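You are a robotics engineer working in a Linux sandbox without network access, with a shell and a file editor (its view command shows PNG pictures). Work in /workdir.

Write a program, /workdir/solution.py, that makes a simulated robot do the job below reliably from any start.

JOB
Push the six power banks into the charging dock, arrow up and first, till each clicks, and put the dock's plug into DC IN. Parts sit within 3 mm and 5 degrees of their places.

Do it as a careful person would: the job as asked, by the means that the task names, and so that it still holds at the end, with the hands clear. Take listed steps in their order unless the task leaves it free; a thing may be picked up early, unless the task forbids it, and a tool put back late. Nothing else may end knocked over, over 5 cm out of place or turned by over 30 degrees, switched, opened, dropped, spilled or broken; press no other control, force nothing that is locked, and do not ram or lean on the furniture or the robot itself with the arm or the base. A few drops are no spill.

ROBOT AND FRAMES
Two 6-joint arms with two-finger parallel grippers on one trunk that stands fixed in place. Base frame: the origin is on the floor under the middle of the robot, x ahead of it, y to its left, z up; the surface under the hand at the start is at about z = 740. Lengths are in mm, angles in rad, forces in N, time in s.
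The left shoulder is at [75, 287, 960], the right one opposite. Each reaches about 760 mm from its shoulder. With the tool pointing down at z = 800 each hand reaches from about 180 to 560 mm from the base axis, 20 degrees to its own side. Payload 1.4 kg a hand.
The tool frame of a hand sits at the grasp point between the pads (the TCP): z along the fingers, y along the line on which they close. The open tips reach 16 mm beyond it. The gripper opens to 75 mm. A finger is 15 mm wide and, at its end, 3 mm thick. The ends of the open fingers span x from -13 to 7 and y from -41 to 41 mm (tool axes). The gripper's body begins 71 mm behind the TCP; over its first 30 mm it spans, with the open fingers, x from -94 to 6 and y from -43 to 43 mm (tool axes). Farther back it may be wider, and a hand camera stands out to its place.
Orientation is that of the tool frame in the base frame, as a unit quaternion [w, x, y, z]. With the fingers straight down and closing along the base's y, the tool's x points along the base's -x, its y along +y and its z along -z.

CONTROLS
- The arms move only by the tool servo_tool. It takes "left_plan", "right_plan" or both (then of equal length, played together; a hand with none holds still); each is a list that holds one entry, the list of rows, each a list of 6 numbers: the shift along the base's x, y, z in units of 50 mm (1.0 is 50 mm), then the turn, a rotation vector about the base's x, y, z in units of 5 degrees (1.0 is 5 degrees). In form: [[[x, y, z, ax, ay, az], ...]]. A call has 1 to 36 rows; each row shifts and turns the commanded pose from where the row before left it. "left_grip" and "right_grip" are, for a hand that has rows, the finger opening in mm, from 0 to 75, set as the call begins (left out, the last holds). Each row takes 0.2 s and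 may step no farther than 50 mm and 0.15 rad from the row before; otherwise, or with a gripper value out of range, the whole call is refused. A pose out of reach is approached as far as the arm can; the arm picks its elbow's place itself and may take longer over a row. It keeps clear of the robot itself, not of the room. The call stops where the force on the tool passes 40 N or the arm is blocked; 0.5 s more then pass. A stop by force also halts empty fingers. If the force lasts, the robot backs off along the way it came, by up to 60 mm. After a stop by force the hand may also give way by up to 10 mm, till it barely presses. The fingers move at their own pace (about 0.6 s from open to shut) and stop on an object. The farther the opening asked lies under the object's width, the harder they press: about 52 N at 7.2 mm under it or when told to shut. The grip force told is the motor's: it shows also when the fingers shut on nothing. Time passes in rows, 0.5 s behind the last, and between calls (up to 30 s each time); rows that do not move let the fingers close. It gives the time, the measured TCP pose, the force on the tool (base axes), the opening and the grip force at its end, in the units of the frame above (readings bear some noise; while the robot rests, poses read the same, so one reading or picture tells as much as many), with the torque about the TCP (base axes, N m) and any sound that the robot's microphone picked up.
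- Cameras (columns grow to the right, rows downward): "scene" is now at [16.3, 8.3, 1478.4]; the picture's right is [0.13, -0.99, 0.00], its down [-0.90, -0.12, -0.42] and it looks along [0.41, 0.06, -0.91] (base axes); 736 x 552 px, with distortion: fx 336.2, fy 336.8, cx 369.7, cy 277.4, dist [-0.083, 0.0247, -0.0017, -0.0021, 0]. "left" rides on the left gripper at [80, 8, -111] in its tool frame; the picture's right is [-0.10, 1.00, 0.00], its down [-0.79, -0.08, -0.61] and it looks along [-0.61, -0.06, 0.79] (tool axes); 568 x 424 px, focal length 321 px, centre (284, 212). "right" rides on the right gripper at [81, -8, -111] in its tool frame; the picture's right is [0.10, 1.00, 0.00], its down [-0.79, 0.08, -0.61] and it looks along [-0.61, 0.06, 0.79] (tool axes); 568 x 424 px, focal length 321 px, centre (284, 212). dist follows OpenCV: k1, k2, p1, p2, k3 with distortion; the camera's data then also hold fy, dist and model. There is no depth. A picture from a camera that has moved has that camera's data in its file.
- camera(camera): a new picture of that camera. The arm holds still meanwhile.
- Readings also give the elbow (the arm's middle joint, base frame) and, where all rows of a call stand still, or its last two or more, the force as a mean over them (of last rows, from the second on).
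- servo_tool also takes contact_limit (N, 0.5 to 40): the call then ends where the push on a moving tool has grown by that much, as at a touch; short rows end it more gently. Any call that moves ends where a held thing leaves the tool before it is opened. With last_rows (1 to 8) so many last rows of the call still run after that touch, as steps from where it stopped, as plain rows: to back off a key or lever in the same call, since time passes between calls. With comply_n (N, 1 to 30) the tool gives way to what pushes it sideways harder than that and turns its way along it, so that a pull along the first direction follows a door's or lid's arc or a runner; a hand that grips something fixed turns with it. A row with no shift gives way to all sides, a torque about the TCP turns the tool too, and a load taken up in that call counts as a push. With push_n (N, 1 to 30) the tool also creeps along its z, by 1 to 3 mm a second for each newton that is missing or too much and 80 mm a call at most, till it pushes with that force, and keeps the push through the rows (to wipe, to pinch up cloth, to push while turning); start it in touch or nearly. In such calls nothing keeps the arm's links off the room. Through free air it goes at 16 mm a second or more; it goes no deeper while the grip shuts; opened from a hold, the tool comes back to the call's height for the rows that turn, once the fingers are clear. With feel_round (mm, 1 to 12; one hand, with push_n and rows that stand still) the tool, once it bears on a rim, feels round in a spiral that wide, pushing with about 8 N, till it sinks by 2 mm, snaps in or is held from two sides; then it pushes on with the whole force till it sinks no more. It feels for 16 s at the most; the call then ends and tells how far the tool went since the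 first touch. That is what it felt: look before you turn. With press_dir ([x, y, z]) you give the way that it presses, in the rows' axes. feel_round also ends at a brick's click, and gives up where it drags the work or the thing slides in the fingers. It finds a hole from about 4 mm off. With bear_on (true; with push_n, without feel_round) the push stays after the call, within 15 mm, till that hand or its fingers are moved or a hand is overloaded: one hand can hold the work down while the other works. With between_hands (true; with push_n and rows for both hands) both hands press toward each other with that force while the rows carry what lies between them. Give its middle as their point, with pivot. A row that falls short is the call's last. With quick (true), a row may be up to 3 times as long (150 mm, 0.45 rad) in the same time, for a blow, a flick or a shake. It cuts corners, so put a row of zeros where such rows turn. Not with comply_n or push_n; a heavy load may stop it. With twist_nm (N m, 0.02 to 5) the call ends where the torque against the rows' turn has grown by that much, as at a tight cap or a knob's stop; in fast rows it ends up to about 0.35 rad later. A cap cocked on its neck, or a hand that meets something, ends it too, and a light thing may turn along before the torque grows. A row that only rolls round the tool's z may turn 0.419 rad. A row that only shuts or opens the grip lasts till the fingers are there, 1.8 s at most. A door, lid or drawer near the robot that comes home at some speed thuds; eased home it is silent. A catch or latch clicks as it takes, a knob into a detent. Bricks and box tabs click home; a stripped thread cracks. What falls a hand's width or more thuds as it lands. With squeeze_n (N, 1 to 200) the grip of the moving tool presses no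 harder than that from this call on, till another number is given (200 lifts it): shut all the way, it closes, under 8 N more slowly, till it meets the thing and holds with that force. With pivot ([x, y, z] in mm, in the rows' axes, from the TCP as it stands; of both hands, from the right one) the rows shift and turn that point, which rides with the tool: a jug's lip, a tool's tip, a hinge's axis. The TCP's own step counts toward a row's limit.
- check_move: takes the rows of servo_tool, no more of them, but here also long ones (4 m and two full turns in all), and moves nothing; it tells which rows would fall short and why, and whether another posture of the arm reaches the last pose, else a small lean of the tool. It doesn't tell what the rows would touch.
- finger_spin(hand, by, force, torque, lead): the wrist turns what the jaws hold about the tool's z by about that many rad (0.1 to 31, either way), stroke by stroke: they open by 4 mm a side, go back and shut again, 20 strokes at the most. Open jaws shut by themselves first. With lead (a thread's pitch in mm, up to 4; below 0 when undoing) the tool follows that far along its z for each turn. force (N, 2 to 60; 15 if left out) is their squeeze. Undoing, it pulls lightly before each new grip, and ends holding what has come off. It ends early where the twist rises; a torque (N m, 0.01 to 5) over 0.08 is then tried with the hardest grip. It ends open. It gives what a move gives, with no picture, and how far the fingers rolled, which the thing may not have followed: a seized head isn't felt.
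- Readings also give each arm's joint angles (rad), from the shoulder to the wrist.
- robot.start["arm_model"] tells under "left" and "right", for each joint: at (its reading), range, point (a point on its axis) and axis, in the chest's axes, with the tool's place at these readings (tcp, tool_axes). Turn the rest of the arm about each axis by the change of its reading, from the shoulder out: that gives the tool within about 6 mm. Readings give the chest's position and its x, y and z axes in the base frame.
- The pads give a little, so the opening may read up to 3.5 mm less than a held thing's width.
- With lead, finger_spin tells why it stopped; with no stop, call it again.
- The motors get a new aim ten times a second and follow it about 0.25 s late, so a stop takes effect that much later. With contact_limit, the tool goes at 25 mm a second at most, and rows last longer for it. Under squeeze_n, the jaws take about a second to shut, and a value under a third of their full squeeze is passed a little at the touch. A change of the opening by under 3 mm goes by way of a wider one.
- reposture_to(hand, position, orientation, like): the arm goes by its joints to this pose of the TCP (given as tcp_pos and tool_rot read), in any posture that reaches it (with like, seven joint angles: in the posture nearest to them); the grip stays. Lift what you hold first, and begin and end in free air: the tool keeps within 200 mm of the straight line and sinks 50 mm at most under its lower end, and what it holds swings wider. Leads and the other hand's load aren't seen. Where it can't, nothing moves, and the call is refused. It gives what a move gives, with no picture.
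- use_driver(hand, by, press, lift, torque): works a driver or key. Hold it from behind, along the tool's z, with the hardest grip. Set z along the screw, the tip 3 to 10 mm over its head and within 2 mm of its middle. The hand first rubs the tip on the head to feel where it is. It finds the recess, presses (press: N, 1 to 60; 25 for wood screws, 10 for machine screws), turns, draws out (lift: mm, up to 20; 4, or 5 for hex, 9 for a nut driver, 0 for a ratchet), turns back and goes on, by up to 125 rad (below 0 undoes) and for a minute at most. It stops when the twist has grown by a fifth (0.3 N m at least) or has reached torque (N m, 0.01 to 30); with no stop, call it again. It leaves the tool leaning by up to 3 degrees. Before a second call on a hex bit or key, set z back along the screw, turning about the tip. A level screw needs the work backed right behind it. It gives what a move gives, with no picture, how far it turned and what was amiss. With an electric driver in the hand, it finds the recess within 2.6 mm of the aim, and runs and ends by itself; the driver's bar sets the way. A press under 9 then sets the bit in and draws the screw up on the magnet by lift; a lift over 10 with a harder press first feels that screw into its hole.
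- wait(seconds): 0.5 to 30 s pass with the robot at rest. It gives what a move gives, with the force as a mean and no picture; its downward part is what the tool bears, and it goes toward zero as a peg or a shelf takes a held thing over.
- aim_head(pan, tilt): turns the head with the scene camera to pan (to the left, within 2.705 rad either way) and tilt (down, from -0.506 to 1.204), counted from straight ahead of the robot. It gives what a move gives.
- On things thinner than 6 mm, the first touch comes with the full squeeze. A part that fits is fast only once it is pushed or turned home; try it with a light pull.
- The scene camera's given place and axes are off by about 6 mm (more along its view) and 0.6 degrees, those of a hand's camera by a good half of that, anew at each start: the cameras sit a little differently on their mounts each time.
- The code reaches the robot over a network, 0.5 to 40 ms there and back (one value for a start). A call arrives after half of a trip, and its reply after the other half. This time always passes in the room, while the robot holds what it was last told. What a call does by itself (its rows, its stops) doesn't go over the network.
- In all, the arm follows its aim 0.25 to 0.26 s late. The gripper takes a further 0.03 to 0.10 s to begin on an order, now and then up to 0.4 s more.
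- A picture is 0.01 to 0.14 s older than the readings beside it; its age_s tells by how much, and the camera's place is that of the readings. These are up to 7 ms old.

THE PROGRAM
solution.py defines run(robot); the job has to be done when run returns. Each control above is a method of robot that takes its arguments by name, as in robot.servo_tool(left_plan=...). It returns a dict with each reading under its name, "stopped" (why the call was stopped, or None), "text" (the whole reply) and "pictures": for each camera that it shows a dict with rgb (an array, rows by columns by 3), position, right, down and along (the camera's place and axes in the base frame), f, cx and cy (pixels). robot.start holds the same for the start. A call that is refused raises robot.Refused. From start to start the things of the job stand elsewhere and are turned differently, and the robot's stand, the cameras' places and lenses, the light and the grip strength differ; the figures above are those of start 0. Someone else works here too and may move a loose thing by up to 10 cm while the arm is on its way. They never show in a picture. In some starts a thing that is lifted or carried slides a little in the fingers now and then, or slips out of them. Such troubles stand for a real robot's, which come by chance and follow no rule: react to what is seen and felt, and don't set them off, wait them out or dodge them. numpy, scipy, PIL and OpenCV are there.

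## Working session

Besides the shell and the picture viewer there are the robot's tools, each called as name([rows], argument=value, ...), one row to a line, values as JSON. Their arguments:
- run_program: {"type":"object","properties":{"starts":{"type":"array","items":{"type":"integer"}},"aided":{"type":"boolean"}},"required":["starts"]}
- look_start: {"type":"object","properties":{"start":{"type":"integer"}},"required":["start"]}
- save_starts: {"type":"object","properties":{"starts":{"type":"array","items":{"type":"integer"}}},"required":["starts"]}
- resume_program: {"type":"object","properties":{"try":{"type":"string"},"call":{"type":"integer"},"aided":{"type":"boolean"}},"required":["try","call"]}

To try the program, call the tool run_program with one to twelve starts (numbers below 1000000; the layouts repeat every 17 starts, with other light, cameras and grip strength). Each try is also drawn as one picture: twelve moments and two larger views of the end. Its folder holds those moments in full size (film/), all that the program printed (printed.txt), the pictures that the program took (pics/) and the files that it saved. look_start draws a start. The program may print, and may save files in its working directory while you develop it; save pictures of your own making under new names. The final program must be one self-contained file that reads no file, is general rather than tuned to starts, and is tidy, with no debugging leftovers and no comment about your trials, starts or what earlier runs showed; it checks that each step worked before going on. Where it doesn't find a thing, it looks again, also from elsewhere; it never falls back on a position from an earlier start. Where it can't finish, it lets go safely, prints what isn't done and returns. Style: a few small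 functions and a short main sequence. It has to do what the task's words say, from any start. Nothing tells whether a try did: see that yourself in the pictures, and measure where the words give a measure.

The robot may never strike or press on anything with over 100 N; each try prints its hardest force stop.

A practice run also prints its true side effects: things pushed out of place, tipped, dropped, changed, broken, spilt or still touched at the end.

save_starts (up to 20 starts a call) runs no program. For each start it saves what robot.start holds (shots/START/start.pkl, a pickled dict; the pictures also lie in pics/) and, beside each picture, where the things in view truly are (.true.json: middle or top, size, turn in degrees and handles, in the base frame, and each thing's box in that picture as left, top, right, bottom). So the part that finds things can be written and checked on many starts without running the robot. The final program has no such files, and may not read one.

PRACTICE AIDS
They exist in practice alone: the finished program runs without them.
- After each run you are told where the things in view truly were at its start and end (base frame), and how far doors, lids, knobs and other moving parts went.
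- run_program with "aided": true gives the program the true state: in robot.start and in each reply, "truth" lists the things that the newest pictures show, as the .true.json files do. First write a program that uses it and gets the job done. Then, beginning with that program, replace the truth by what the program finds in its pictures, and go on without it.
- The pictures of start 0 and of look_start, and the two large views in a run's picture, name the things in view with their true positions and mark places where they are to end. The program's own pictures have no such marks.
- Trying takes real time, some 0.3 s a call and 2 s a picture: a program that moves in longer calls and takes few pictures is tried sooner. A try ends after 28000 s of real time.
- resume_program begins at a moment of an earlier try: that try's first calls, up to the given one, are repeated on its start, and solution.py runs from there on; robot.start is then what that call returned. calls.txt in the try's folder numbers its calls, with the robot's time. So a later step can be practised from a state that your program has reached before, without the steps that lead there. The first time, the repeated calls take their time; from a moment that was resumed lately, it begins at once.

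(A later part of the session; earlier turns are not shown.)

```bash
cd /workdir && cat src/d_job.py && cat tmp/dev3.py
```

```text
# ---------------------------------------------------------------- looking

def park(hand):
    hand.go(frame(170, 520 * hand.side, 1020) @ stance(0, 40 * hand.side), margin=12 if hand.taught else 30, gap=75)


def find(table, view, part, near):
    """The loose parts of this kind that a view shows on the table, best first."""
    camera = table.belief.camera(view)(table.belief.state)
    fitted = [(thing.pose, thing.part.size) for thing in table.things if thing.socket]
    poses = spot_parts(view, camera, part, near, [table.dock_box(), ROBOT_BASE] + fitted)
    return [pose for pose in poses if part is BANK or put(inv(table.belief.dock()), pose[:3, 3])[0] < 150]


def overviews(robot, hands):
    """Views of the table: the head's first, then, for as long as more are asked for, some from elsewhere."""
    def head():
        return View("scene", robot.camera(camera="scene")["pictures"]["scene"])

    yield head()
    for pan, tilt in ((0.5, 1.1), (-0.4, 1.1), (0.1, 0.85), (0.1, 1.2)):
        robot.aim_head(pan=pan, tilt=tilt)
        view = head()
        robot.aim_head(pan=robot.start["head pan, tilt"][0], tilt=robot.start["head pan, tilt"][1])
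        yield view
    for hand in hands:
        if hand.taught:
            hand.go(frame(330, 230 * hand.side, 990) @ stance(-10, -20 * hand.side))
            view = hand.look()
            park(hand)
            yield view


def note_loose(table, view, part, count):
    """Add the parts that a view shows to those that are known, up to count."""
    belief = table.belief
    for pose in find(table, view, part, (400, 50) if part is BANK else put(belief.dock(), JACK)):
        known = table.loose(part)
        if len(known) < count and all(norm((pose - thing.pose)[:3, 3]) > 35 for thing in known):
            sight = belief.sight(view, lambda state: pose, match_part(part), (3, 2), (10, 10, 0.5, 0.1, 0.1, 6))
            if sight.share > 0.3:
                table.things.append(Thing(part, pose @ sight.pose))


def survey(robot, table, hands, part):
    """With the arms out of the way, find the dock and the loose parts; look again if some of one kind are missing."""
    for hand in hands:
        park(hand)
    belief, table.things = table.belief, [thing for thing in table.things if thing.socket]
    counts = {kind.name: sum(s.part is kind and not table.fitted(s) for s in SOCKETS) for kind in (BANK, PLUG)}
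    for view in overviews(robot, hands):
        if belief.first_dock is None:
            belief.first_dock = spot_dock(view)
            if belief.first_dock is None:
                continue
            belief.adopt(belief.sight(view, belief.dock, match_label, (6, 3)), 0.4)
        for kind in (BANK, PLUG):
            note_loose(table, view, kind, counts[kind.name])
        say("survey", counts, [twist(t.pose)[[0, 1, 5]].round().astype(int).tolist() for t in table.things if not t.socket])  # DBG
        if len(table.loose(part)) == counts[part.name]:
            return
    if belief.first_dock is None:
        raise Setback("the dock is not in sight")


def see_dock(hand, view, hint=None):
    """Refine the belief from the marks on the dock's face."""
    sight = hand.belief.sight(view, hand.belief.dock, match_face, (7, 4, 3), hint=hint)
    return hand.belief.adopt(sight, 0.09 if hand.taught else 0.25)


def blank_orange(hand, view, without=None):
    """Blank the slots with their strips, and the other banks, whose edges would mislead."""
    table, camera = hand.table, inv(hand.belief.camera(view)(hand.belief.state))
    for slot in SLOTS:
        view.cover(view.chroma, camera @ hand.belief.dock() @ frame(*slot + [0, 0, 2]), np.array([1, 60, 28]), np.nan)
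    for thing in table.things:
        if thing.part is BANK and thing is not without:
            hidden = BANK.depth * (thing.socket is not None)
            view.cover(view.chroma, camera @ thing.pose @ frame(-hidden / 2), BANK.size + (6 - hidden, 3, 3), np.nan)


def teach(hand):
    """Learn how the arm truly stands from views of the dock's face."""
    belief = hand.belief
    x, y, z, tilt = grid([-150, -105], np.arange(-250, 251, 25), [170, 200], [12, 25]).T
    seen = 0
    for best_y, best_tilt in ((70, 12), (-70, 25), (0, 25), (140, 25)):
        tools = belief.dock() @ frame(x, y, z) @ stance(tilt, np.degrees(np.arctan2(-y, 60 - x)))
        cost = np.abs(y - best_y) + 8 * np.abs(tilt - best_tilt) + z - x
        cost[(hand.slack(tools, 75, hand.table.boxes()) < 12)] = np.inf
        hand.go(tools[cost.argmin()], margin=30)
        view = hand.look()
        guess = inv(belief.camera(view)(belief.state)) @ belief.dock()
        seen += see_dock(hand, view, search_dock(view, guess))
        if seen == 2:
            hand.taught = True
            return park(hand)
    raise Setback(f"the {hand.name} hand's camera doesn't find the dock")


def see_lying(hand, view, thing):
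    """The thing as the hand's camera finds it on the table now."""
    belief = hand.belief
    for pose in find(hand.table, view, thing.part, thing.pose[:2, 3]):
        if distance(pose, thing.pose) < 70 and norm((pose - thing.pose)[:3, 3]) < 30:
            sight = belief.sight(view, lambda state: pose, match_part(thing.part), (10, 5, 3), (20, 20, 0.7, 0.2, 0.2, 10))
            say("lying", sight.share, twist(inv(thing.pose) @ pose @ sight.pose))  # DBG
            if belief.adopt(sight, 0.35):
                return Thing(thing.part, pose @ sight.pose)
    raise Setback(f"the {thing.part.name} is no longer where it was")


def see_fitted(hand, view, thing):
    """The bank as the hand's camera finds it in its slot now."""
    table, (part, _, socket) = hand.table, thing
    blank_orange(hand, view, without=thing)

    def sight_at(depth):
        return depth, hand.belief.sight(view, lambda state: table.entering(socket, depth, state), match_close(part, depth),
                                        (10, 5, 3), (6, 0.4, 1, 0.3, 1.2, 0.4))

    depth, sight = max(map(sight_at, (25, 35, 45, 55, 65)), key=lambda pair: pair[1].share)
    say("fitted", sight.share, depth + twist(sight.pose)[0], twist(sight.pose))  # DBG
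    if hand.belief.adopt(sight, 0.35):
        return Thing(part, table.entering(socket, depth) @ sight.pose, socket)
    table.replace(thing)
    raise Setback(f"there is no {part.name} in {socket.name}")


def see_held(hand, view):
    """Measure how the load sits between the fingers, where it may have slid or swung."""
    belief, (part, last, _) = hand.belief, hand.load
    tool = belief.bias(hand.name, hand.read)
    blank_orange(hand, view)
    for swing in (0, 8, -8, 16, -16, 26, -26, 40, -40):
        grip = frame(*PAD, ry=swing) @ frame(*-PAD) @ last
        sight = belief.sight(view, lambda state: tool(state) @ hand.read @ grip, match_close(part), (12, 6, 3, 3),
                             (4, 1.5, 2, 2, 4, 2))
        say("held", sight.share, swing, twist(sight.pose))  # DBG
        if belief.adopt(sight, 0.36):
            hand.load = Thing(part, grip @ sight.pose)
            return True
    return False


# ---------------------------------------------------------------- steps

def take(plan):
    """Close the fingers on a thing, looking at it on the way down."""
    _, hand, thing, grasp, _ = plan
    table, belief, part = hand.table, hand.belief, thing.part
    for height in (70, 28):
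        above = frame(z=height) @ thing.pose @ grasp.taking
        if height == 28 or hand.slack(above[None], 75, table.boxes())[0] > 4:
            hand.go(above, gap=part.opening)
            view, tool = hand.look(), belief.bias(hand.name, hand.read)
            belief.adopt(belief.sight(view, lambda state: tool(state) @ hand.read, match_fingertips(hand.gap), (24, 4)), 1)
            see_dock(hand, view)
            old, thing = thing, (see_fitted if thing.socket else see_lying)(hand, view, thing)
            table.replace(old, thing)
    goal = thing.pose @ grasp.taking
    if hand.slack(goal[None], part.opening, table.boxes(without=thing))[0] < 0:
        raise Setback(f"there is no room for the hand at the {part.name}")
    hand.move(frame(z=22) @ goal)
    hand.move(goal, pace=5, contact_limit=14)
    say("down", twist(inv(goal) @ hand.pose()))  # DBG
    if (hand.pose() - goal)[2, 3] > 4:
        raise Setback(f"the fingers don't get down round the {part.name}")
    grip = inv(grasp.holding) @ inv(inv(goal) @ hand.pose())
    hand.grip(0)
    say("gap", hand.gap)  # DBG
    if abs(hand.gap - part.size[1]) > 3.5:
        hand.grip(part.opening)
        raise Setback(f"the fingers don't hold the {part.name} squarely")
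    table.replace(thing)
    hand.load, hand.clicked = Thing(part, inv(grasp.holding)), False


def lift(hand):
    hand.move(frame(z=28) @ hand.pose(), pace=8)
    see_held(hand, hand.look())


def release(hand, socket=None):
    """Open the fingers and draw them back from the load, which stays in a socket or on the table."""
    part, grip, _ = hand.load
    hand.table.things.append(Thing(part, hand.pose() @ grip, socket))
    hand.load = None
    hand.grip(part.size[1] + 13)
    hand.move(frame(z=18) @ hand.pose() @ frame(z=-18), pace=10)


def put_down(hand, spot):
    hand.go(hand.carrying(frame(z=22) @ spot))
    see_held(hand, hand.look())
    hand.move(hand.carrying(frame(z=12) @ spot), hand.carrying(frame(z=-1.5) @ spot), pace=5, contact_limit=10)
    release(hand)


def nose(hand, socket):
    """Where the load's nose is, and how it is turned, counted from the socket's mouth."""
    reach = socket.part.nose
    return twist(inv(hand.table.entering(socket, reach)) @ hand.pose() @ hand.load.pose @ frame(reach))


def slide(hand, socket, *depths, rise=0., **options):
    """Move the load along the socket's axis."""
    reply = hand.move(*(hand.carrying(frame(z=rise) @ hand.table.entering(socket, d)) for d in depths), **options)
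    say("slide", depths, nose(hand, socket), reply[hand.name + "_ft_force"])  # DBG
    return reply


def press(hand, socket, force):
    """Go to the socket's full depth and bend the soft joints so that they push straight in, up to force."""
    seat = hand.table.entering(socket, socket.part.depth)
    tool = hand.carrying(seat)
    axes, points, _ = linkage(tool, hand.side)
    angles = torques(axes, points, seat[:3, 3], 1.6 * force * seat[:3, 0]) / STIFFNESS
    reply = hand.move(tool, bent(axes, points, angles) @ tool, pace=3, contact_limit=force)
    say("press", force, nose(hand, socket), reply[hand.name + "_ft_force"])  # DBG


def align(hand, socket):
    """Bring the load's nose close before the socket's mouth."""
    hand.go(hand.carrying(hand.table.entering(socket, -15)))
    for _ in range(5):
        view = hand.look()
        seen = see_dock(hand, view), socket.part is PLUG or see_held(hand, view)
        off = nose(hand, socket)
        say("align", seen, off)  # DBG
        if off[0] > -8 and np.abs(off[1:3] - (0, 0.5)).max() < 1.3 and np.abs(off[3:]).max() < 1.5:
            return
        slide(hand, socket, -14, -4, rise=0.7, pace=5)


def enter(hand, socket):
    """Get the bank's nose into the slot."""
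    for _ in range(3):
        align(hand, socket)
        for rise in (0.7, 2):
            slide(hand, socket, 16, rise=rise, pace=3, contact_limit=12)
            if nose(hand, socket)[0] > 9:
                return
        slide(hand, socket, -12, pace=5)
    raise Setback(f"the {socket.part.name} doesn't go into {socket.name}")


def push(hand, socket):
    """Push the bank in till it clicks, or as far as there is room for the hand."""
    table, depths = hand.table, np.arange(20, BANK.depth + 1)
    room = hand.slack(hand.carrying(table.entering(socket, depths)), hand.gap + 10, table.boxes())
    if room[-1] < 1.5:
        slide(hand, socket, depths[room > 3].max(initial=PART_WAY - 4), pace=4, contact_limit=15)
        return
    slide(hand, socket, BANK.depth - 9, pace=5, contact_limit=15)
    for force, rise in ((15, 0), (20, 5), (25, 8)):
        if not hand.clicked:
            slide(hand, socket, BANK.depth + 20, rise=rise, pace=3, contact_limit=force)


def plug_in(hand, socket):
    align(hand, socket)
    slide(hand, socket, 22, rise=0.5, pace=2, contact_limit=12)
    hand.look()  # DBG
    if not hand.clicked:
        axis = hand.belief.dock()[:3, 0]
        reply = hand.servo([hand.read] * 3, push_n=15, feel_round=4, press_dir=axis.tolist())
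        say("feel", nose(hand, socket), reply["text"][:400])  # DBG
        hand.look()  # DBG


def advance(robot, table, hands, socket):
    """One move toward a filled socket: bring a part within reach, put it in, or push it home."""
    thing = table.fitted(socket)
    if thing:
        seated = table.entering(socket, socket.part.depth)
        plan = best(best_grasp(hand, thing, room_on_table(hand, thing, thing.pose, room_at(hand, thing, [seated])))
                    for hand in hands)
        if plan.hand is None:
            raise Setback(f"no hand has room at {socket.name}")
        for hand in hands:
            if hand is not plan.hand:
                park(hand)
    else:
        survey(robot, table, hands, socket.part)
        plan = choose(hands, socket)
    hand = plan.hand
    say("PLAN", socket.name, hand.name, plan.score, twist(plan.thing.pose)[[0, 1, 5]], "grasp", twist(plan.grasp.taking @ frame(*PAD) @ inv(stance(0))), plan.spot is not None and twist(plan.spot))  # DBG
    take(plan)
    if not thing:
        lift(hand)
        if plan.spot is not None:
            return put_down(hand, plan.spot)
    if socket.part is PLUG:
        plug_in(hand, socket)
        hand.clicked = True
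    else:
        if not thing:
            enter(hand, socket)
        push(hand, socket)
    release(hand, socket)
    if hand.clicked:
        table.done.add(socket.name)


def recover(hand, socket):
    """After a setback, leave a load in its socket or on a free spot, and draw the hand clear."""
    if not hand.load:
        return hand.move(frame(z=25 * (hand.pose()[2, 3] < 880)) @ hand.pose(), pace=8)
    off = nose(hand, socket)
    if norm(off[1:3]) < 20 and off[0] > -10:
        if off[0] > 30:
            return release(hand, socket)
        slide(hand, socket, -15, pace=5)
    spots = free_spots(hand.table, Thing(hand.load.part, hand.pose() @ hand.load.pose))
    roomy = hand.slack(hand.carrying(np.array(spots)), hand.gap + 13, hand.table.boxes()) > 4
    put_down(hand, spots[roomy.argmax()])


def run(robot):
    table = Table()
    hands = [Hand(robot, name, table) for name in SIDES]
    survey(robot, table, hands, BANK)
    for hand in hands:
        teach(hand)
    for socket in SOCKETS:
        for _ in range(7):
            if socket.name not in table.done:
                try:
                    advance(robot, table, hands, socket)
                except Setback as setback:
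                    say("SETBACK", setback)  # DBG
                    print(f"{socket.name}: {setback}")
                    for hand in hands:
                        recover(hand, socket)
    for hand in hands:
        park(hand)
    robot.camera(camera="scene")  # DBG
    print(sorted(table.done))
def dev_run(robot):
    table = Table(); hands = [Hand(robot, n, table) for n in SIDES]
    survey(robot, table, hands, BANK); hand = hands[1]; teach(hand); survey(robot, table, hands, PLUG)
    socket = SOCKETS[6]; plan = choose([hand], socket); take(plan); lift(hand)
    def at(x, y=0, z=0): return hand.carrying(table.entering(socket, x) @ frame(0, y, z))
    hand.go(at(-15, -2, -11)); see_dock(hand, hand.look()); say('low', nose(hand, socket))
    for name, start in (('A', (-16, 0, 0)), ('B', (-32, 0, 0)), ('C', (-20, 6, 0)), ('D', (-20, -6, 0)), ('E', (-20, 6, 5)), ('F', (-20, 6, -5))):
        out = []
        for k in range(5):
            hand.move(at(*start), at(-6), pace=5); out.append(nose(hand, socket)[:3])
        hand.move(at(-2), pace=2); out.append(nose(hand, socket)[:3])
        say(name, np.round(out, 1).tolist())
    for attempt in range(4):
        for k in range(8):
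            hand.move(at(-20, 6, 0), at(-3, 0, .5), pace=5)
            off = nose(hand, socket)
            if np.abs(off[1:3] - (0, .5)).max() < .9:
                see_dock(hand, hand.look()); off2 = nose(hand, socket); say('try', off[:3], off2[:3])
                if np.abs(off2[1:3] - (0, .5)).max() < .7: break
        slide(hand, socket, 6, rise=.5, pace=2, contact_limit=10)
        see_dock(hand, hand.look()); say(nose(hand, socket))
        if nose(hand, socket)[0] > 1.5 and nose(hand, socket)[2] > -2: break
    for force in (8, 14, 20):
        press(hand, socket, force)
        see_dock(hand, hand.look()); say(nose(hand, socket))
        if hand.clicked: break
    release(hand, socket); hand.look(); park(hand); robot.camera(camera='scene')
```

```bash
cd /workdir && cat src/c_motion.py && cat src/dev_tail.py
```

```text
# ---------------------------------------------------------------- the table and the hands

ROBOT_BASE = (frame(41, 0, 830), np.array([238., 860., 60.]))


class Table:
    """Where the dock stands, which parts lie loose or stick in sockets, and which sockets are done."""

    def __init__(self):
        self.belief, self.things, self.done = Belief(), [], set()

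    def entering(self, socket, depth, state=None):
        """The pose of a part whose nose is that deep in the socket."""
        return self.belief.dock(state) @ frame(*socket.place) @ frame(depth - socket.part.nose)

    def loose(self, part):
        return [thing for thing in self.things if thing.part is part and thing.socket is None]

    def fitted(self, socket):
        return next((thing for thing in self.things if thing.socket is socket), None)

    def replace(self, old, new=None):
        self.things = [thing for thing in self.things if thing is not old] + [new] * (new is not None)

    def dock_box(self):
        return self.belief.dock() @ frame(*DOCK_SIZE * [0.5, 0, 0.5]), DOCK_SIZE

    def boxes(self, without=None):
        """Everything that a hand must not meet, but for the table's top."""
        if self.belief.first_dock is None:
            return [ROBOT_BASE, (frame(560, 0, TABLE_Z), np.array([440., 1100., 2 * DOCK_SIZE[2]]))]
        leaflet = (self.belief.dock() @ frame(260, 20, 133), np.array([200., 540., 266.]))
        parts = [(thing.pose, thing.part.size) for thing in self.things if thing is not without]
        return [ROBOT_BASE, leaflet, self.dock_box()] + parts


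class Hand:
    """One arm with its gripper and camera. Poses are true ones unless they are called read."""

    def __init__(self, robot, name, table):
        self.robot, self.name, self.side = robot, name, SIDES[name]
        self.table, self.belief = table, table.belief
        self.load, self.taught, self.clicked = None, False, False
        self.note(robot.start)

    def note(self, reply):
        w, x, y, z = reply[f"{self.name}_tool_rot"]
        self.read = frame(*reply[f"{self.name}_tcp_pos"], *Rotation.from_quat([x, y, z, w]).as_rotvec(degrees=True))
        self.gap = reply[f"{self.name}_finger_gap"]

    def pose(self):
        return self.belief.true(self.name, self.read)

    def carrying(self, pose):
        """The tool's pose that brings the load to pose."""
        return pose @ inv(self.load.pose)

    def look(self):
        return View(self.name, self.robot.camera(camera=self.name)["pictures"][self.name], self.read)

    def servo(self, reads, gap=None, **options):
        """One call of servo_tool through these read poses."""
        rows = [(difference(a, b) / [50, 50, 50, 5, 5, 5]).tolist() for a, b in zip([self.read, *reads], reads)]
        if gap is not None:
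            options[f"{self.name}_grip"] = float(gap)
        before, reply = self.read, self.robot.servo_tool(**{f"{self.name}_plan": [rows]}, **options)
        self.note(reply)
        self.belief.moved(self.name, distance(before, self.read))
        self.clicked |= "snap" in str(reply.get("heard"))
        if self.load and self.gap < self.load.part.size[1] - 5:
            name, self.load = self.load.part.name, None
            raise Setback(f"the {name} is not between the fingers")
        return reply

    def move(self, *goals, pace=20, **options):
        """Go straight from pose to pose; only a stop that was asked for is no setback."""
        reads, start = [], self.pose()
        for goal in goals:
            reads += list(self.belief.read(self.name, between(start, goal, pace, 6)))
            reads, start = reads + reads[-1:], goal
        for k in range(0, len(reads), 36):
            reply = self.servo(reads[k:k + 36], **options)
            if reply["stopped"]:
                if "contact_limit" in options:
                    break
                raise Setback(f"the {self.name} arm was stopped: {reply['stopped']}")
        return reply

    def grip(self, gap):
        self.servo([self.read] * 4, gap)

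    def reach(self, tools):
        return linkage(self.belief.read(self.name, tools), self.side)[2]

    def slack(self, tools, gap, boxes):
        """For each pose, the lesser of the room to the arm's limits and to the boxes."""
        slack = 2 * self.reach(tools)
        within = slack > 0
        slack[within] = np.minimum(slack[within], clearance(tools[within], hand_shape(gap, self.side), boxes))
        return slack

    def go(self, goal, margin=12., gap=None):
        """Go to a pose by the shortest way that keeps the hand and its load clear of everything."""
        start, balls = self.pose(), hand_shape(max(self.gap, gap or 0), self.side)
        if self.load:
            balls = np.vstack([balls, part_shape(self.load.part, self.load.pose)])
        boxes = self.table.boxes() + [(frame(400, 0, TABLE_Z - 50), np.array([2000., 2000., 100.]))]

        def slack(tools):
            return np.minimum(clearance(tools, balls, boxes), margin - 2 + self.reach(tools))

        self.move(*route(start, goal, slack, margin), pace=20 if self.load else 32, gap=gap)


def route(start, goal, slack, margin):
    """Poses that lead from start to goal with margin to spare; near the two ends less will do."""
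    ends = np.array([start, goal])
    at_ends = np.minimum(slack(ends), margin)

    def free(tools):
        away = norm(tools[:, None, :3, 3] - ends[:, :3, 3], axis=-1)
        return slack(tools) >= np.minimum((at_ends - 1.5 + 0.15 * away).min(1), margin)

    shifts = frame(*grid([-60, -25, 0, 25], [0], [0, 25, 60, 120]).T)
    stops = [frame(*end[:3, 3]) @ frame(rz=heading(end) + 180) @ shifts @ frame(rz=-heading(end) - 180)
             @ frame(*-end[:3, 3]) @ end for end in ends]
    spots = frame(*grid([240, 300, 360, 430], np.arange(-450, 451, 100), TABLE_Z + np.array([60, 100, 170, 250])).T)
    for turn in (start, between(start, goal, 1e9, norm(difference(start, goal)[3:]) / 1.9 + 1e-3)[0], goal):
        stops.append(spots @ frame(*-turn[:3, 3]) @ turn)
    stops = np.concatenate(stops)
    stops = np.concatenate([ends, stops[free(stops)]])
    turns = Rotation.from_matrix(stops[:, :3, :3]).as_quat()
    lengths = (norm(stops[:, None, :3, 3] - stops[:, :3, 3], axis=-1) + 25
               + 120 * np.arccos(np.minimum(np.abs(turns @ turns.T), 1)))
    queue, reached = [(0., 0., [0])], set()
    for _ in range(20000):
        if not queue:
            break
        _, length, path = heapq.heappop(queue)
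        if path[-1] in reached or (len(path) > 1 and not free(between(*stops[path[-2:]], 14, 5)).all()):
            continue
        if path[-1] == 1:
            return list(stops[path[1:]])
        reached.add(path[-1])
        for k in set(range(len(stops))) - reached:
            so_far = length + lengths[path[-1], k]
            heapq.heappush(queue, (so_far + 1.3 * lengths[k, 1] * (k != 1), so_far, path + [k]))
    raise Setback("there is no free way")


# ---------------------------------------------------------------- plans

# Tool poses in a part's frame: as the fingers come down, and once they have squeezed it straight.
Grasp = namedtuple("Grasp", "taking holding awkward")
# A hand takes a thing to its socket or, if a spot is given, to that spot on the table.
Plan = namedtuple("Plan", "score hand thing grasp spot", defaults=[None] * 4)
PAD = np.array([-2., 0., 10.])
PART_WAY = 36.


def all_grasps(part, alongs):
    along, tilt, turn, roll = grid(alongs, np.arange(0, 43, 3.5), [0, 180], [0, -8, 8]).T
    height = 2.5 + 6 * np.cos(np.radians(tilt)) + 7.6 * np.sin(np.radians(tilt)) - part.size[2] / 2
    rise = np.abs(np.sin(np.radians(roll))) * part.opening / 2
    return Grasp(frame(along, 0, height + rise) @ stance(tilt, turn, roll) @ frame(*-PAD),
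                 frame(along, 0, height + rise / 4) @ stance(tilt, turn) @ frame(*-PAD),
                 0.1 * np.abs(tilt - 32) + 0.4 * np.abs(roll) + 0.03 * np.abs(along) + turn / 180)


GRASPS = {BANK.name: all_grasps(BANK, [-40, -35, -28, -20, -10, 0, 10, 20, 30]),
          PLUG.name: all_grasps(PLUG, [-6, -3, 0])}


def room_at(hand, thing, poses, gap=None, room=10.):
    """For each grasp, the least room of the hand with the thing at these poses; gap is given when taking it."""
    grasps, boxes = GRASPS[thing.part.name], hand.table.boxes(without=thing)
    room, tools = room + 0 * grasps.awkward, grasps.taking if gap else grasps.holding
    for pose in poses:
        roomy = room > 2.5
        if roomy.any():
            slack = hand.slack(pose @ tools[roomy], gap or thing.part.size[1] + 10, boxes)
            room[roomy] = np.minimum(room[roomy], slack)
    return np.where(room > 2.5, room, -np.inf)


def room_on_table(hand, thing, pose, room=10.):
    return room_at(hand, thing, [pose, frame(z=28) @ pose], thing.part.opening, room)


def rooms_at_socket(hands, thing, socket):
    """Hands with their room for each grasp, going all the way in (which earns a bonus) or part of it."""
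    return [(hand, room_at(hand, thing, [hand.table.entering(socket, d) for d in (depth, -5)]), bonus)
            for hand in hands for depth, bonus in ((thing.part.depth, 3), (min(PART_WAY, thing.part.depth), 0))]


def best_grasp(hand, thing, room):
    grasps = GRASPS[thing.part.name]
    k = (room - grasps.awkward).argmax()
    return Plan(room[k] - grasps.awkward[k], hand, thing, Grasp(*(column[k] for column in grasps)))


def best(plans):
    return max([Plan(-np.inf), *plans], key=lambda plan: plan.score)


def plan_fitting(thing, pose, rooms):
    """The best way to take a thing from a pose on the table straight to its socket."""
    return best(best_grasp(hand, thing, room_on_table(hand, thing, pose, room) + bonus) for hand, room, bonus in rooms)


def free_spots(table, thing):
    """Free places for a thing on the table before the dock, the nearest and straightest first."""
    x, y, turn = grid([-90, -130, -170, -210], np.arange(-175, 211, 35), [0, -25, 25, -50, 50]).T
    spots = table.belief.dock() @ frame(x, y, thing.part.size[2] / 2, rz=turn)
    free = clearance(spots, part_shape(thing.part, np.eye(4)), table.boxes(without=thing)) > 22
    cost = norm(spots[:, :3, 3] - thing.pose[:3, 3], axis=1) + 3 * np.abs(turn)
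    return [spots[k] for k in cost.argsort() if free[k] and spots[k, 0, 3] > 280]


def plan_relay(hands, thing, rooms):
    """The best way to move a thing to a spot from which it can be taken to its socket."""
    takers, found = [(hand, room_on_table(hand, thing, thing.pose)) for hand in hands], Plan(-np.inf)
    for spot in free_spots(hands[0].table, thing):
        plan = best(best_grasp(hand, thing, room_at(hand, thing, [spot, frame(z=25) @ spot], room=room))
                    for hand, room in takers)
        if plan.score > found.score + 1:
            score = min(plan.score, plan_fitting(thing, spot, rooms).score - 3, 6)
            found = best([found, plan._replace(score=score, spot=spot)])
        if found.score > 5:
            break
    return found


def choose(hands, socket):
    """The next move for a socket. Banks close to the dock go first, while there is room round them."""
    table, balls = hands[0].table, part_shape(socket.part, np.eye(4))

    def apart(thing):
        return clearance(thing.pose[None], balls, [table.dock_box()])[0]

    things = sorted(table.loose(socket.part), key=apart)
    if not things:
        raise Setback(f"no {socket.part.name} is in sight")
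    rooms, plan = rooms_at_socket(hands, things[0], socket), Plan(-np.inf)
    for group, enough in [([thing], 0) for thing in things if apart(thing) < 75] + [(things, 4)]:
        plan = best([plan] + [plan_fitting(thing, thing.pose, rooms) for thing in group])
        if plan.score < enough:
            plan = best([plan] + [plan_relay(hands, thing, rooms) for thing in group])
        if plan.score >= enough:
            break
    if plan.hand is None:
        raise Setback(f"no {socket.part.name} is within reach")
    return plan




# ---- dev wrapper
import pickle, traceback, time
np.set_printoptions(precision=2, suppress=True, linewidth=200)
DEBUG, LOG, NOTES = [], [], []


def say(*a):
    NOTES.append(f"[{len(LOG) - 1}] " + " ".join(f"{x:.2f}" if isinstance(x, float) else str(x) for x in a))


class Logged:
    def __init__(self, robot):
        self.robot, self.start, self.Refused = robot, robot.start, robot.Refused
        LOG.append(("start", {}, robot.start))

    def __getattr__(self, name):
        def call(**k):
            r = getattr(self.robot, name)(**k)
            for d in DEBUG:
                d.setdefault("call", len(LOG) - 1)
            LOG.append((name, k, {a: b for a, b in r.items() if a != "pictures" or name == "camera"}))
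            if r.get("stopped"):
                say("STOP", r["stopped"][:110])
            if r.get("heard"):
                say("HEARD", r["heard"])
            return r
        return call


_run = globals().get("dev_run") or run


def run(robot):
    try:
        _run(Logged(robot))
    except Exception:
        say(traceback.format_exc())
        print(traceback.format_exc()[-600:])
    finally:
        for d in DEBUG:
            d.setdefault("call", len(LOG) - 1)
        light = [dict(call=d["call"], kind=d["kind"], seen=d["seen"], jump=d["jump"], error=d["error"],
                      pixels=d["m"].pixels, points=d["m"].points, sought=d["m"].sought) for d in DEBUG]
        for _, _, r in LOG[1:]:
            for p in r.get("pictures", {}).values():
                p.pop("rgb", None)
        pickle.dump((LOG, light, KEEP), open("log.pkl", "wb"))
        open("notes.txt", "w").write("\n".join(NOTES) + "\n")


KEEP = {}
```

```bash
cd /workdir && cat src/b_vision.py
```

```text
# ---------------------------------------------------------------- pictures

class View:
    """A picture, its camera as read, and maps of how bright and how orange it is."""

    def __init__(self, camera, picture, tool=None):
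        self.camera, self.tool = camera, tool
        axes = np.c_[picture["right"], picture["down"], picture["along"]]
        self.pose = frame(*picture["position"], *Rotation.from_matrix(axes).as_rotvec(degrees=True))
        self.matrix = np.array([[picture["f"], 0, picture["cx"]],
                                [0, picture.get("fy", picture["f"]), picture["cy"]], [0, 0, 1.]])
        self.dist = np.array(picture.get("dist", np.zeros(5)), float)
        rgb = picture["rgb"].astype(np.float32)
        grey = rgb.mean(2)
        plain = np.ptp(rgb, axis=2) < 0.35 * grey + 5
        neutral = np.median(rgb[plain & (grey >= np.percentile(grey[plain], 70))], axis=0)
        red, green, blue = cv2.split(rgb / neutral)
        self.grey = (red + green + blue) / 3
        self.chroma = red - blue
        self.orange = (red - blue) / (red + blue + 0.25)
        self.bright_orange = np.percentile(np.append(self.chroma[self.orange > 0.3], 0.8), 75)

    def project(self, points):
        """Pixels of points that are given in the camera's frame."""
        x, y = np.moveaxis(points[..., :2] / np.maximum(points[..., 2:], 1), -1, 0)
        k1, k2, p1, p2, k3 = self.dist
        r2 = np.minimum(x * x + y * y, 3)
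        gain = 1 + r2 * (k1 + r2 * (k2 + r2 * k3))
        lens = np.stack([x * gain + 2 * p1 * x * y + p2 * (r2 + 2 * x * x),
                         y * gain + 2 * p2 * x * y + p1 * (r2 + 2 * y * y)], -1)
        return lens * np.diag(self.matrix)[:2] + self.matrix[:2, 2]

    def on_level(self, pose, pixels, z):
        """Where pixels lie on the level z, for the camera at pose."""
        flat = cv2.undistortPoints(np.array(pixels, float).reshape(-1, 1, 2), self.matrix, self.dist)[:, 0]
        rays = np.c_[flat, np.ones(len(flat))] @ pose[:3, :3].T
        return pose[:3, 3] + rays * (z - pose[2, 3]) / np.minimum(rays[:, 2:], -0.05)

    def at(self, image, pose, points, outside=0.):
        """The image's values at points of a thing whose pose in the camera's frame is given."""
        return sample(image, self.project(put(pose, points)), outside)

    def cover(self, image, pose, size, value):
        """Paint a box, whose pose in the camera's frame is given, into the image."""
        corners = put(pose, SIGNS * size / 2)
        if corners[:, 2].min() > 10:
            cv2.fillConvexPoly(image, cv2.convexHull(np.rint(self.project(corners)).astype(np.int32)), value)


def sample(image, pixels, outside=0.):
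    return map_coordinates(image, [pixels[..., 1], pixels[..., 0]], order=1, cval=outside)


def summit(before, top, after):
    """Where a parabola through three neighbouring values peaks, counted from the middle one."""
    return 0.5 * (before - after) / np.minimum(before - 2 * top + after, -1e-9)


def locate(window, pattern, least):
    """How far from the window's middle the pattern lies, in columns and rows; None if it isn't there."""
    score = cv2.matchTemplate(window, pattern, cv2.TM_CCOEFF_NORMED)
    j, k = np.unravel_index(score.argmax(), score.shape)
    if not (0 < j < len(score) - 1 and 0 < k < len(score) - 1 and score[j, k] > least):
        return None
    under = window[j:j + pattern.shape[0], k:k + pattern.shape[1]]
    if under.min() < 0 or under.std() < 0.03:
        return None
    return np.array([k + summit(*score[j, k - 1:k + 2]), j + summit(*score[j - 1:j + 2, k])]) - len(score) // 2


# Points of a model, the picture directions in which they were measured, where they were seen and how
# exactly, and the weight of all that was sought.
Matches = namedtuple("Matches", "points normals pixels noise sought")


def point_matches(points, pixels, sought, noise):
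    return Matches(np.repeat(np.reshape(points, (-1, 3)), 2, 0), np.tile(np.eye(2), (len(points), 1)),
                   np.repeat(np.reshape(pixels, (-1, 2)), 2, 0), np.full(2 * len(points), noise),
                   2 * sought / noise ** 2)


def match_outline(view, pose, reach, corners, rounding, dark, upto=np.inf):
    """Find the outline of a convex thing, as far as x = upto, within reach pixels of where pose puts it."""
    placed = put(pose, corners)
    pixels = view.project(placed)
    ring = cv2.convexHull(pixels.astype(np.float32), returnPoints=False).ravel()
    points, normals = [], []
    for i, j in zip(ring, np.roll(ring, -1)):
        outward = unit(np.cross(placed[i], placed[j]))
        outward *= np.sign(outward @ (placed[i] - placed.mean(0)))
        count = int(np.clip(norm(pixels[i] - pixels[j]) / 4, 1, 14))
        points += list(np.linspace(placed[i], placed[j], count + 2)[1:-1] + rounding * outward)
        normals += [unit(outward[:2])] * count
    shown = put(inv(pose), points)[:, 0] < upto
    points, normals = np.array(points)[shown], np.array(normals)[shown]
    steps = np.arange(-reach - 3, reach + 3.1, 0.5)
    lines = view.project(points)[:, None] + steps[:, None] * normals[:, None]
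    value = sample(-view.grey if dark else view.chroma, lines, np.nan)
    drop = np.nan_to_num(value[:, 4:-8] - value[:, 8:-4])
    if dark:
        plausible = value[:, :-12] > 0.8 * value[:, 12:]
    else:
        orange = sample(view.orange, lines, np.nan)
        plausible = (orange[:, :-12] > 0.25) & (orange[:, 12:] < 0.2)
    score = drop * plausible * (1 - 0.5 * (steps[6:-6] / reach) ** 2)
    rows, best = np.arange(len(points)), score[:, 1:-1].argmax(1) + 1
    before, top, after = (drop[rows, best + k] for k in (-1, 0, 1))
    good = (score[rows, best] > 0.06) & (top >= before) & (top >= after)
    found = lines[rows, best + 6] + 0.5 * summit(before, top, after)[:, None] * normals
    return Matches(put(inv(pose), points)[good], normals[good], found[good], np.full(good.sum(), 0.8),
                   len(points) / 0.8 ** 2)


def match_part(part, depth=-99):
    corners, upto = SIGNS * (part.size / 2 - part.rounding), part.nose - depth - 2
    return lambda view, pose, reach: match_outline(view, pose, reach, corners, part.rounding, part is PLUG, upto)


def match_label(view, pose, reach):
    corners = SIGNS[::2] * LABEL_SIZE / 2 + DOCK_SIZE * [0.5, 0, 1]
    return match_outline(view, pose, reach, corners, 0, False)


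def match_fingertips(gap):
    def match(view, pose, reach):
        points, pixels = [], []
        for side in (1, -1):
            corners = [(x, side * (gap / 2 + y), z) for z, least, most, thick in FINGER[:3]
                       for x in (most, least) for y in (0, thick)]
            outline = view.project(put(pose, corners))
            pattern = np.full((36, 44), 255, np.uint8)
            hull = cv2.convexHull(((outline - outline[0] + (22, 8)) * 16).astype(np.int32))
            cv2.fillConvexPoly(pattern, hull, 0, cv2.LINE_AA, 4)
            window = cv2.getRectSubPix(view.grey, (44 + 2 * reach, 36 + 2 * reach), outline[0] + (-0.5, 9.5))
            found = locate(np.minimum(window, 0.75), pattern.astype(np.float32), 0.9)
            if found is not None:
                points.append(corners[0])
                pixels.append(outline[0] + found)
        return point_matches(points, pixels, 2, 0.7)
    return match


# A printed mark: its middle, the step on the thing for a step down its pattern (2 px a step), and a blur.
Mark = namedtuple("Mark", "place down pattern blur")


def mark(place, width, height, shade, down=(0, 0, -1), blur=0.1):
    steps = np.meshgrid(np.arange(-width, width + 1) / 2, np.arange(-height, height + 1) / 2)
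    return Mark(np.array(place), np.array(down), shade(*steps).astype(np.float32), blur)


def inside(d, soft=0.9):
    return (1 - np.tanh(d / soft)) / 2


def arrow_shade(right, down):
    head = inside(np.abs(right) - 0.83 * (15 + 2.5 * down), 1.5) * inside(down - 1.2, 0.6)
    stem = inside(np.abs(right) - 5.2) * inside(np.abs(down - 2.5) - 4, 0.6)
    return -np.maximum(head, stem)


FACE_MARKS = [mark(JACK - [0.7, 0, 0], 14, 18, lambda r, d: inside(np.hypot(r, d) - 7.5) - 1.5 * inside(np.hypot(r, d) - 3.5)),
              mark(JACK + [-0.7, 0, 7.5], 11, 7, lambda r, d: inside(np.hypot(r, d - 7.5) - 7.5))]
FACE_MARKS += [mark(slot + [-0.2, 33.5, 0], 12, 14, lambda r, d: np.exp(-(r / 3.2) ** 4 - (d / 4.6) ** 4), blur=2.)
               for slot in SLOTS]
FACE_MARKS += [mark(slot + [-0.3, end * 20.3, 14.9], 14, 8, lambda r, d: inside(np.abs(d - 1) - 1.4) * inside(-end * r))
               for slot in SLOTS for end in (1, -1)]
BANK_MARKS = [mark([30, 0, 9], 36, 14, arrow_shade, down=(-2.5, 0, 0)),
              mark([-52, 0, -2.2], 14, 6, lambda r, d: -inside(np.abs(r) - 4.1, 0.5) * inside(np.abs(d) - 1.3, 0.5))]


def match_marks(view, pose, reach, marks):
    """Find marks within reach steps of where pose puts them."""
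    points, pixels, slack = [], [], int(2 * reach)
    for place, down, pattern, blur in marks:
        rows, columns = np.array(pattern.shape) // 2 + slack
        axes = np.array([(0, -1, 0), down]) / 2
        steps = np.stack(np.meshgrid(np.arange(-columns, columns + 1), np.arange(-rows, rows + 1)), -1)
        patch = view.at(view.grey, pose, place + steps @ axes, -1)
        found = locate(cv2.GaussianBlur(patch, (0, 0), blur), pattern, 0.75)
        if found is not None:
            points.append(place)
            pixels.append(view.project(put(pose, place + found @ axes)))
    return point_matches(points, pixels, len(marks), 0.3)


def match_face(view, pose, reach):
    return match_marks(view, pose, reach, FACE_MARKS)


def match_close(part, depth=-99):
    """For a part close to the camera: a bank's marks lead the way to its outline."""
    def match(view, pose, reach):
        outline = match_part(part, depth)(view, pose, reach)
        if part is PLUG:
            return outline
        marks = match_marks(view, pose, reach, BANK_MARKS)
        if reach > 4 and len(marks.points) == 2 * len(BANK_MARKS):
            return marks
        return Matches(*map(np.concatenate, zip(outline[:-1], marks[:-1])), outline.sought + marks.sought)
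    return match


def top_pattern(part):
    """Points on a part as seen from above: first on its body, then groups that must differ from it."""
    if part is BANK:
        return [np.vstack([grid(np.arange(-47, 12, 8), [-21, -7, 7, 21], [0]), grid([20, 33, 47], [-21, 21], [0])]),
                np.vstack([grid([18, 24, 30, 36], [0], [0]), grid([30], [-7, 7], [0])]),
                np.vstack([grid(np.arange(-45, 46, 15), [-33, 33], [0]), grid([-59, 59], [-20, 0, 20], [0])])]
    along = np.arange(-20, 17, 6)
    return [np.vstack([grid(np.arange(-12, 13, 4), [-4, 0, 4], [0]), grid([-24, -20, -16], [-1, 1], [0])]),
            grid(along, [13], [0]), grid(along, [-13], [0]), grid([22, 26, 30], [-2, 0, 2], [0])]


def spot_parts(view, camera, part, near, hidden):
    """Rough poses of such parts on the table round a point, best first; hidden boxes are left out."""
    if part is BANK:
        cell, blank, image = 4, 0., np.clip(2 * view.chroma / view.bright_orange - 0.7, 0, 1)
    else:
        cell, blank, image = 2, 1., np.clip(np.maximum(-np.log(view.grey + 0.01), 4 * view.orange - 0.4), 0, 1)
    for pose, size in hidden:
        view.cover(image, inv(camera) @ pose, size + 6, blank)
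    cells = grid(*(near[k] + cell * np.arange(-150, 151) for k in (0, 1)), [TABLE_Z + part.size[2] - 2])
    ground = view.at(image, inv(camera), cells, blank).reshape(301, 301)
    blobs = np.flatnonzero(cv2.blur(ground, (7, 7)) - cv2.blur(ground, (31, 31)) > 0.15)
    turns, scores = np.arange(0., 360, 6), []
    for turn in turns:
        steps = (np.rint(put(frame(rz=turn), points) / cell).astype(int) @ (301, 1, 0) for points in top_pattern(part))
        body, *others = (ground.take(blobs[:, None] + step, mode="clip").mean(1) for step in steps)
        scores.append(body - np.max(others, axis=0))
    best, turn, poses = np.max(scores, axis=0), turns[np.argmax(scores, axis=0)], []
    while best.max(initial=0) > 0.5:
        k = best.argmax()
        poses.append(frame(*cells[blobs[k], :2], TABLE_Z + part.size[2] / 2, rz=turn[k]))
        best[(np.abs(put(inv(poses[-1]), cells[blobs])) < part.size / 2 + 22).all(1)] = 0
    return poses


def spot_dock(view):
    """The dock's rough pose, from the orange label on its top; None if that is not in view."""
    mask = (view.orange > 0.3) & (view.chroma > 0.6 * view.bright_orange)
    for contour in cv2.findContours(mask.astype(np.uint8), cv2.RETR_EXTERNAL, cv2.CHAIN_APPROX_NONE)[0]:
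        rim = view.on_level(view.pose, contour, TABLE_Z + DOCK_SIZE[2])[:, :2].astype(np.float32)
        (x, y), sides, angle = cv2.minAreaRect(rim)
        if (np.abs(sorted(sides) - LABEL_SIZE[:2]) < (15, 25)).all() and cv2.contourArea(rim) > 0.8 * np.prod(sides):
            away = np.degrees(np.arctan2(y, x))
            yaw = away + (angle + 90 * (sides[0] > sides[1]) - away + 90) % 180 - 90
            return frame(x, y, TABLE_Z, rz=yaw) @ frame(-DOCK_SIZE[0] / 2)
    return None


def search_dock(view, guess):
    """The dock's pose in the camera's frame that best fits its colours, some degrees round guess."""
    depth, width, height = DOCK_SIZE
    along = np.linspace(5 - width / 2, width / 2 - 5, 24)
    orange = cv2.GaussianBlur(np.clip(view.orange / 0.35, 0, 1), (0, 0), 2)
    dark = cv2.GaussianBlur(np.clip(1.6 - 2 * view.grey, 0, 1), (0, 0), 2)
    strips = np.vstack([slot + grid([0], np.linspace(-18, 18, 10), [13.9]) for slot in SLOTS])
    terms = [(1., orange, grid(np.linspace(14, depth - 14, 5), along * 0.93, [height])), (1., orange, strips),
             (0.7, dark, grid([4, depth - 4], along, [height])), (1., dark, grid([0], along, [5, 17, 58, 108])),
             (-0.5, dark, grid([-8], along, [0]))]

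    def best(poses):
        return poses[sum(w * view.at(image, poses, points).mean(1) for w, image, points in terms).argmax()]

    turns = grid(np.arange(-10, 11), np.arange(-10, 11), np.arange(-9, 10, 3))
    pose = best(frame(0, 0, 0, *turns.T) @ guess)
    random, middle = np.random.default_rng(0), frame(30, 0, 80)
    for scale in (4, 3, 2, 2, 1.5, 1, 1, 0.5):
        tries = np.r_[np.zeros((1, 6)), random.normal(size=(150, 6)) * scale * [1, 1, 1, 0.4, 0.4, 0.4]]
        pose = best(pose @ middle @ frame(*tries.T) @ inv(middle))
    return pose


# ---------------------------------------------------------------- what is believed

def solve(errors, mean, cov, x, noise, tolerance):
    """Robust Gauss-Newton under a normal prior; returns the estimate, its covariance and the errors."""
    prior = inv(cov)
    for scale in np.geomspace(tolerance, 0.5, 5):
        error = errors(x)
        slope = (errors(x[:, None] + 1e-4 * np.eye(len(x))) - error).T / 1e-4
        weighted = slope.T / (noise ** 2 * (1 + (error / scale) ** 2))
        after = inv(weighted @ slope + prior)
        x = x - after @ (weighted @ error + prior @ (x - mean))
    return x, after, errors(x)


Sight = namedtuple("Sight", "pose share state cov")


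class Belief:
    """The dock's pose and how far the joints and cameras truly lie from their readings.

    Every picture refines it. An arm has fixed joint offsets, a sag under its weight and a small
    stray part that is forgotten as it moves on.
    """
    DOCK, MOUNT = slice(0, 6), {"scene": slice(6, 12), "left": slice(12, 18), "right": slice(18, 24)}
    OFFSET = {"left": slice(24, 30), "right": slice(30, 36)}
    SAG = {"left": slice(36, 42), "right": slice(42, 48)}
    STRAY = {"left": slice(48, 54), "right": slice(54, 60)}
    STRAY_SIZE = np.array([0.1, 0.1, 0.15, 0.3, 0.25, 0.25])

    def __init__(self):
        self.first_dock, self.state = None, np.zeros(60)
        self.cov = np.diag(np.r_[25, 25, 4, 0.05, 0.05, 2, 6, 6, 10, 0.6, 0.6, 0.6,
                                 [3, 3, 5, 0.35, 0.35, 0.35] * 2, [1.2, 1.2, 1.2, 3, 2, 3] * 2,
                                 [0.01, 0.3, 0.4, 1.2, 1, 0.3] * 2, self.STRAY_SIZE, self.STRAY_SIZE] ** 2)

    def dock(self, state=None):
        return self.first_dock @ frame(*(self.state if state is None else state)[self.DOCK])

    def bias(self, name, tool):
        """A function of the state: what turns this arm's read poses near tool into true ones."""
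        axes, points, _ = linkage(tool, SIDES[name])
        weight = tool[..., :3, :] @ (-44, 0, -110, 1)
        levers = torques(axes, points, weight, -UP / 100)

        def bias(state):
            offsets, sags = state[self.OFFSET[name]] + state[self.STRAY[name]], state[self.SAG[name]]
            return bent(axes, points, [offset + sag * lever for offset, sag, lever in zip(offsets, sags, levers)])
        return bias

    def true(self, name, read):
        return self.bias(name, read)(self.state) @ read

    def read(self, name, true):
        read = true
        for _ in range(3):
            read = inv(self.bias(name, read)(self.state)) @ true
        return read

    def camera(self, view):
        """A function of the state: the camera's true pose for this view."""
        bias = self.bias(view.camera, view.tool) if view.camera in SIDES else lambda state: np.eye(4)
        return lambda state: bias(state) @ view.pose @ frame(*state[self.MOUNT[view.camera]])

    def moved(self, name, way):
        keep, stray = 0.9 * np.exp(-way / 150), self.STRAY[name]
        self.state[stray] *= keep
        self.cov[stray] *= keep
        self.cov[:, stray] *= keep
        self.cov[stray, stray] += np.diag((1 - keep ** 2) * self.STRAY_SIZE ** 2)

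    def sight(self, view, place, match, reaches, spread=(0.01,) * 6, hint=None):
        """Fit a thing, expected at place(state) give or take spread, to a view.

        The result holds its pose in the frame of place, the share of its features that fit and the
        belief that would follow. hint is a pose in the camera's frame from which to start.
        """
        camera = self.camera(view)
        x = mean = np.r_[self.state, np.zeros(6)]
        cov = block_diag(self.cov, np.diag(np.square(spread)))

        def seen(x):
            return inv(camera(x)) @ place(x) @ frame(*x[-6:])

        if hint is not None:
            x = solve(lambda x: twist(inv(hint) @ seen(x)) / 10, mean, cov, x, 0.1, 10)[0]
        for reach in reaches:
            m = match(view, seen(x), reach)
            if len(m.points) < 4:
                return Sight(np.eye(4), 0., self.state, self.cov)
            x, after, error = solve(lambda x: dot(view.project(put(seen(x), m.points)) - m.pixels, m.normals),
                                    mean, cov, x, m.noise, reach)
        DEBUG.append(dict(view=view, m=m, error=error, seen=seen(x), jump=twist(inv(seen(mean)) @ seen(x)), kind=match.__qualname__))  # DBG
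        return Sight(frame(*x[-6:]), (np.abs(error) < 1) @ m.noise ** -2 / m.sought, x[:-6], after[:-6, :-6])

    def adopt(self, sight, least):
        """Take over what a sight taught if enough of it fitted."""
        if sight.share >= least:
            self.state, self.cov = sight.state, sight.cov
        return sight.share >= least
```

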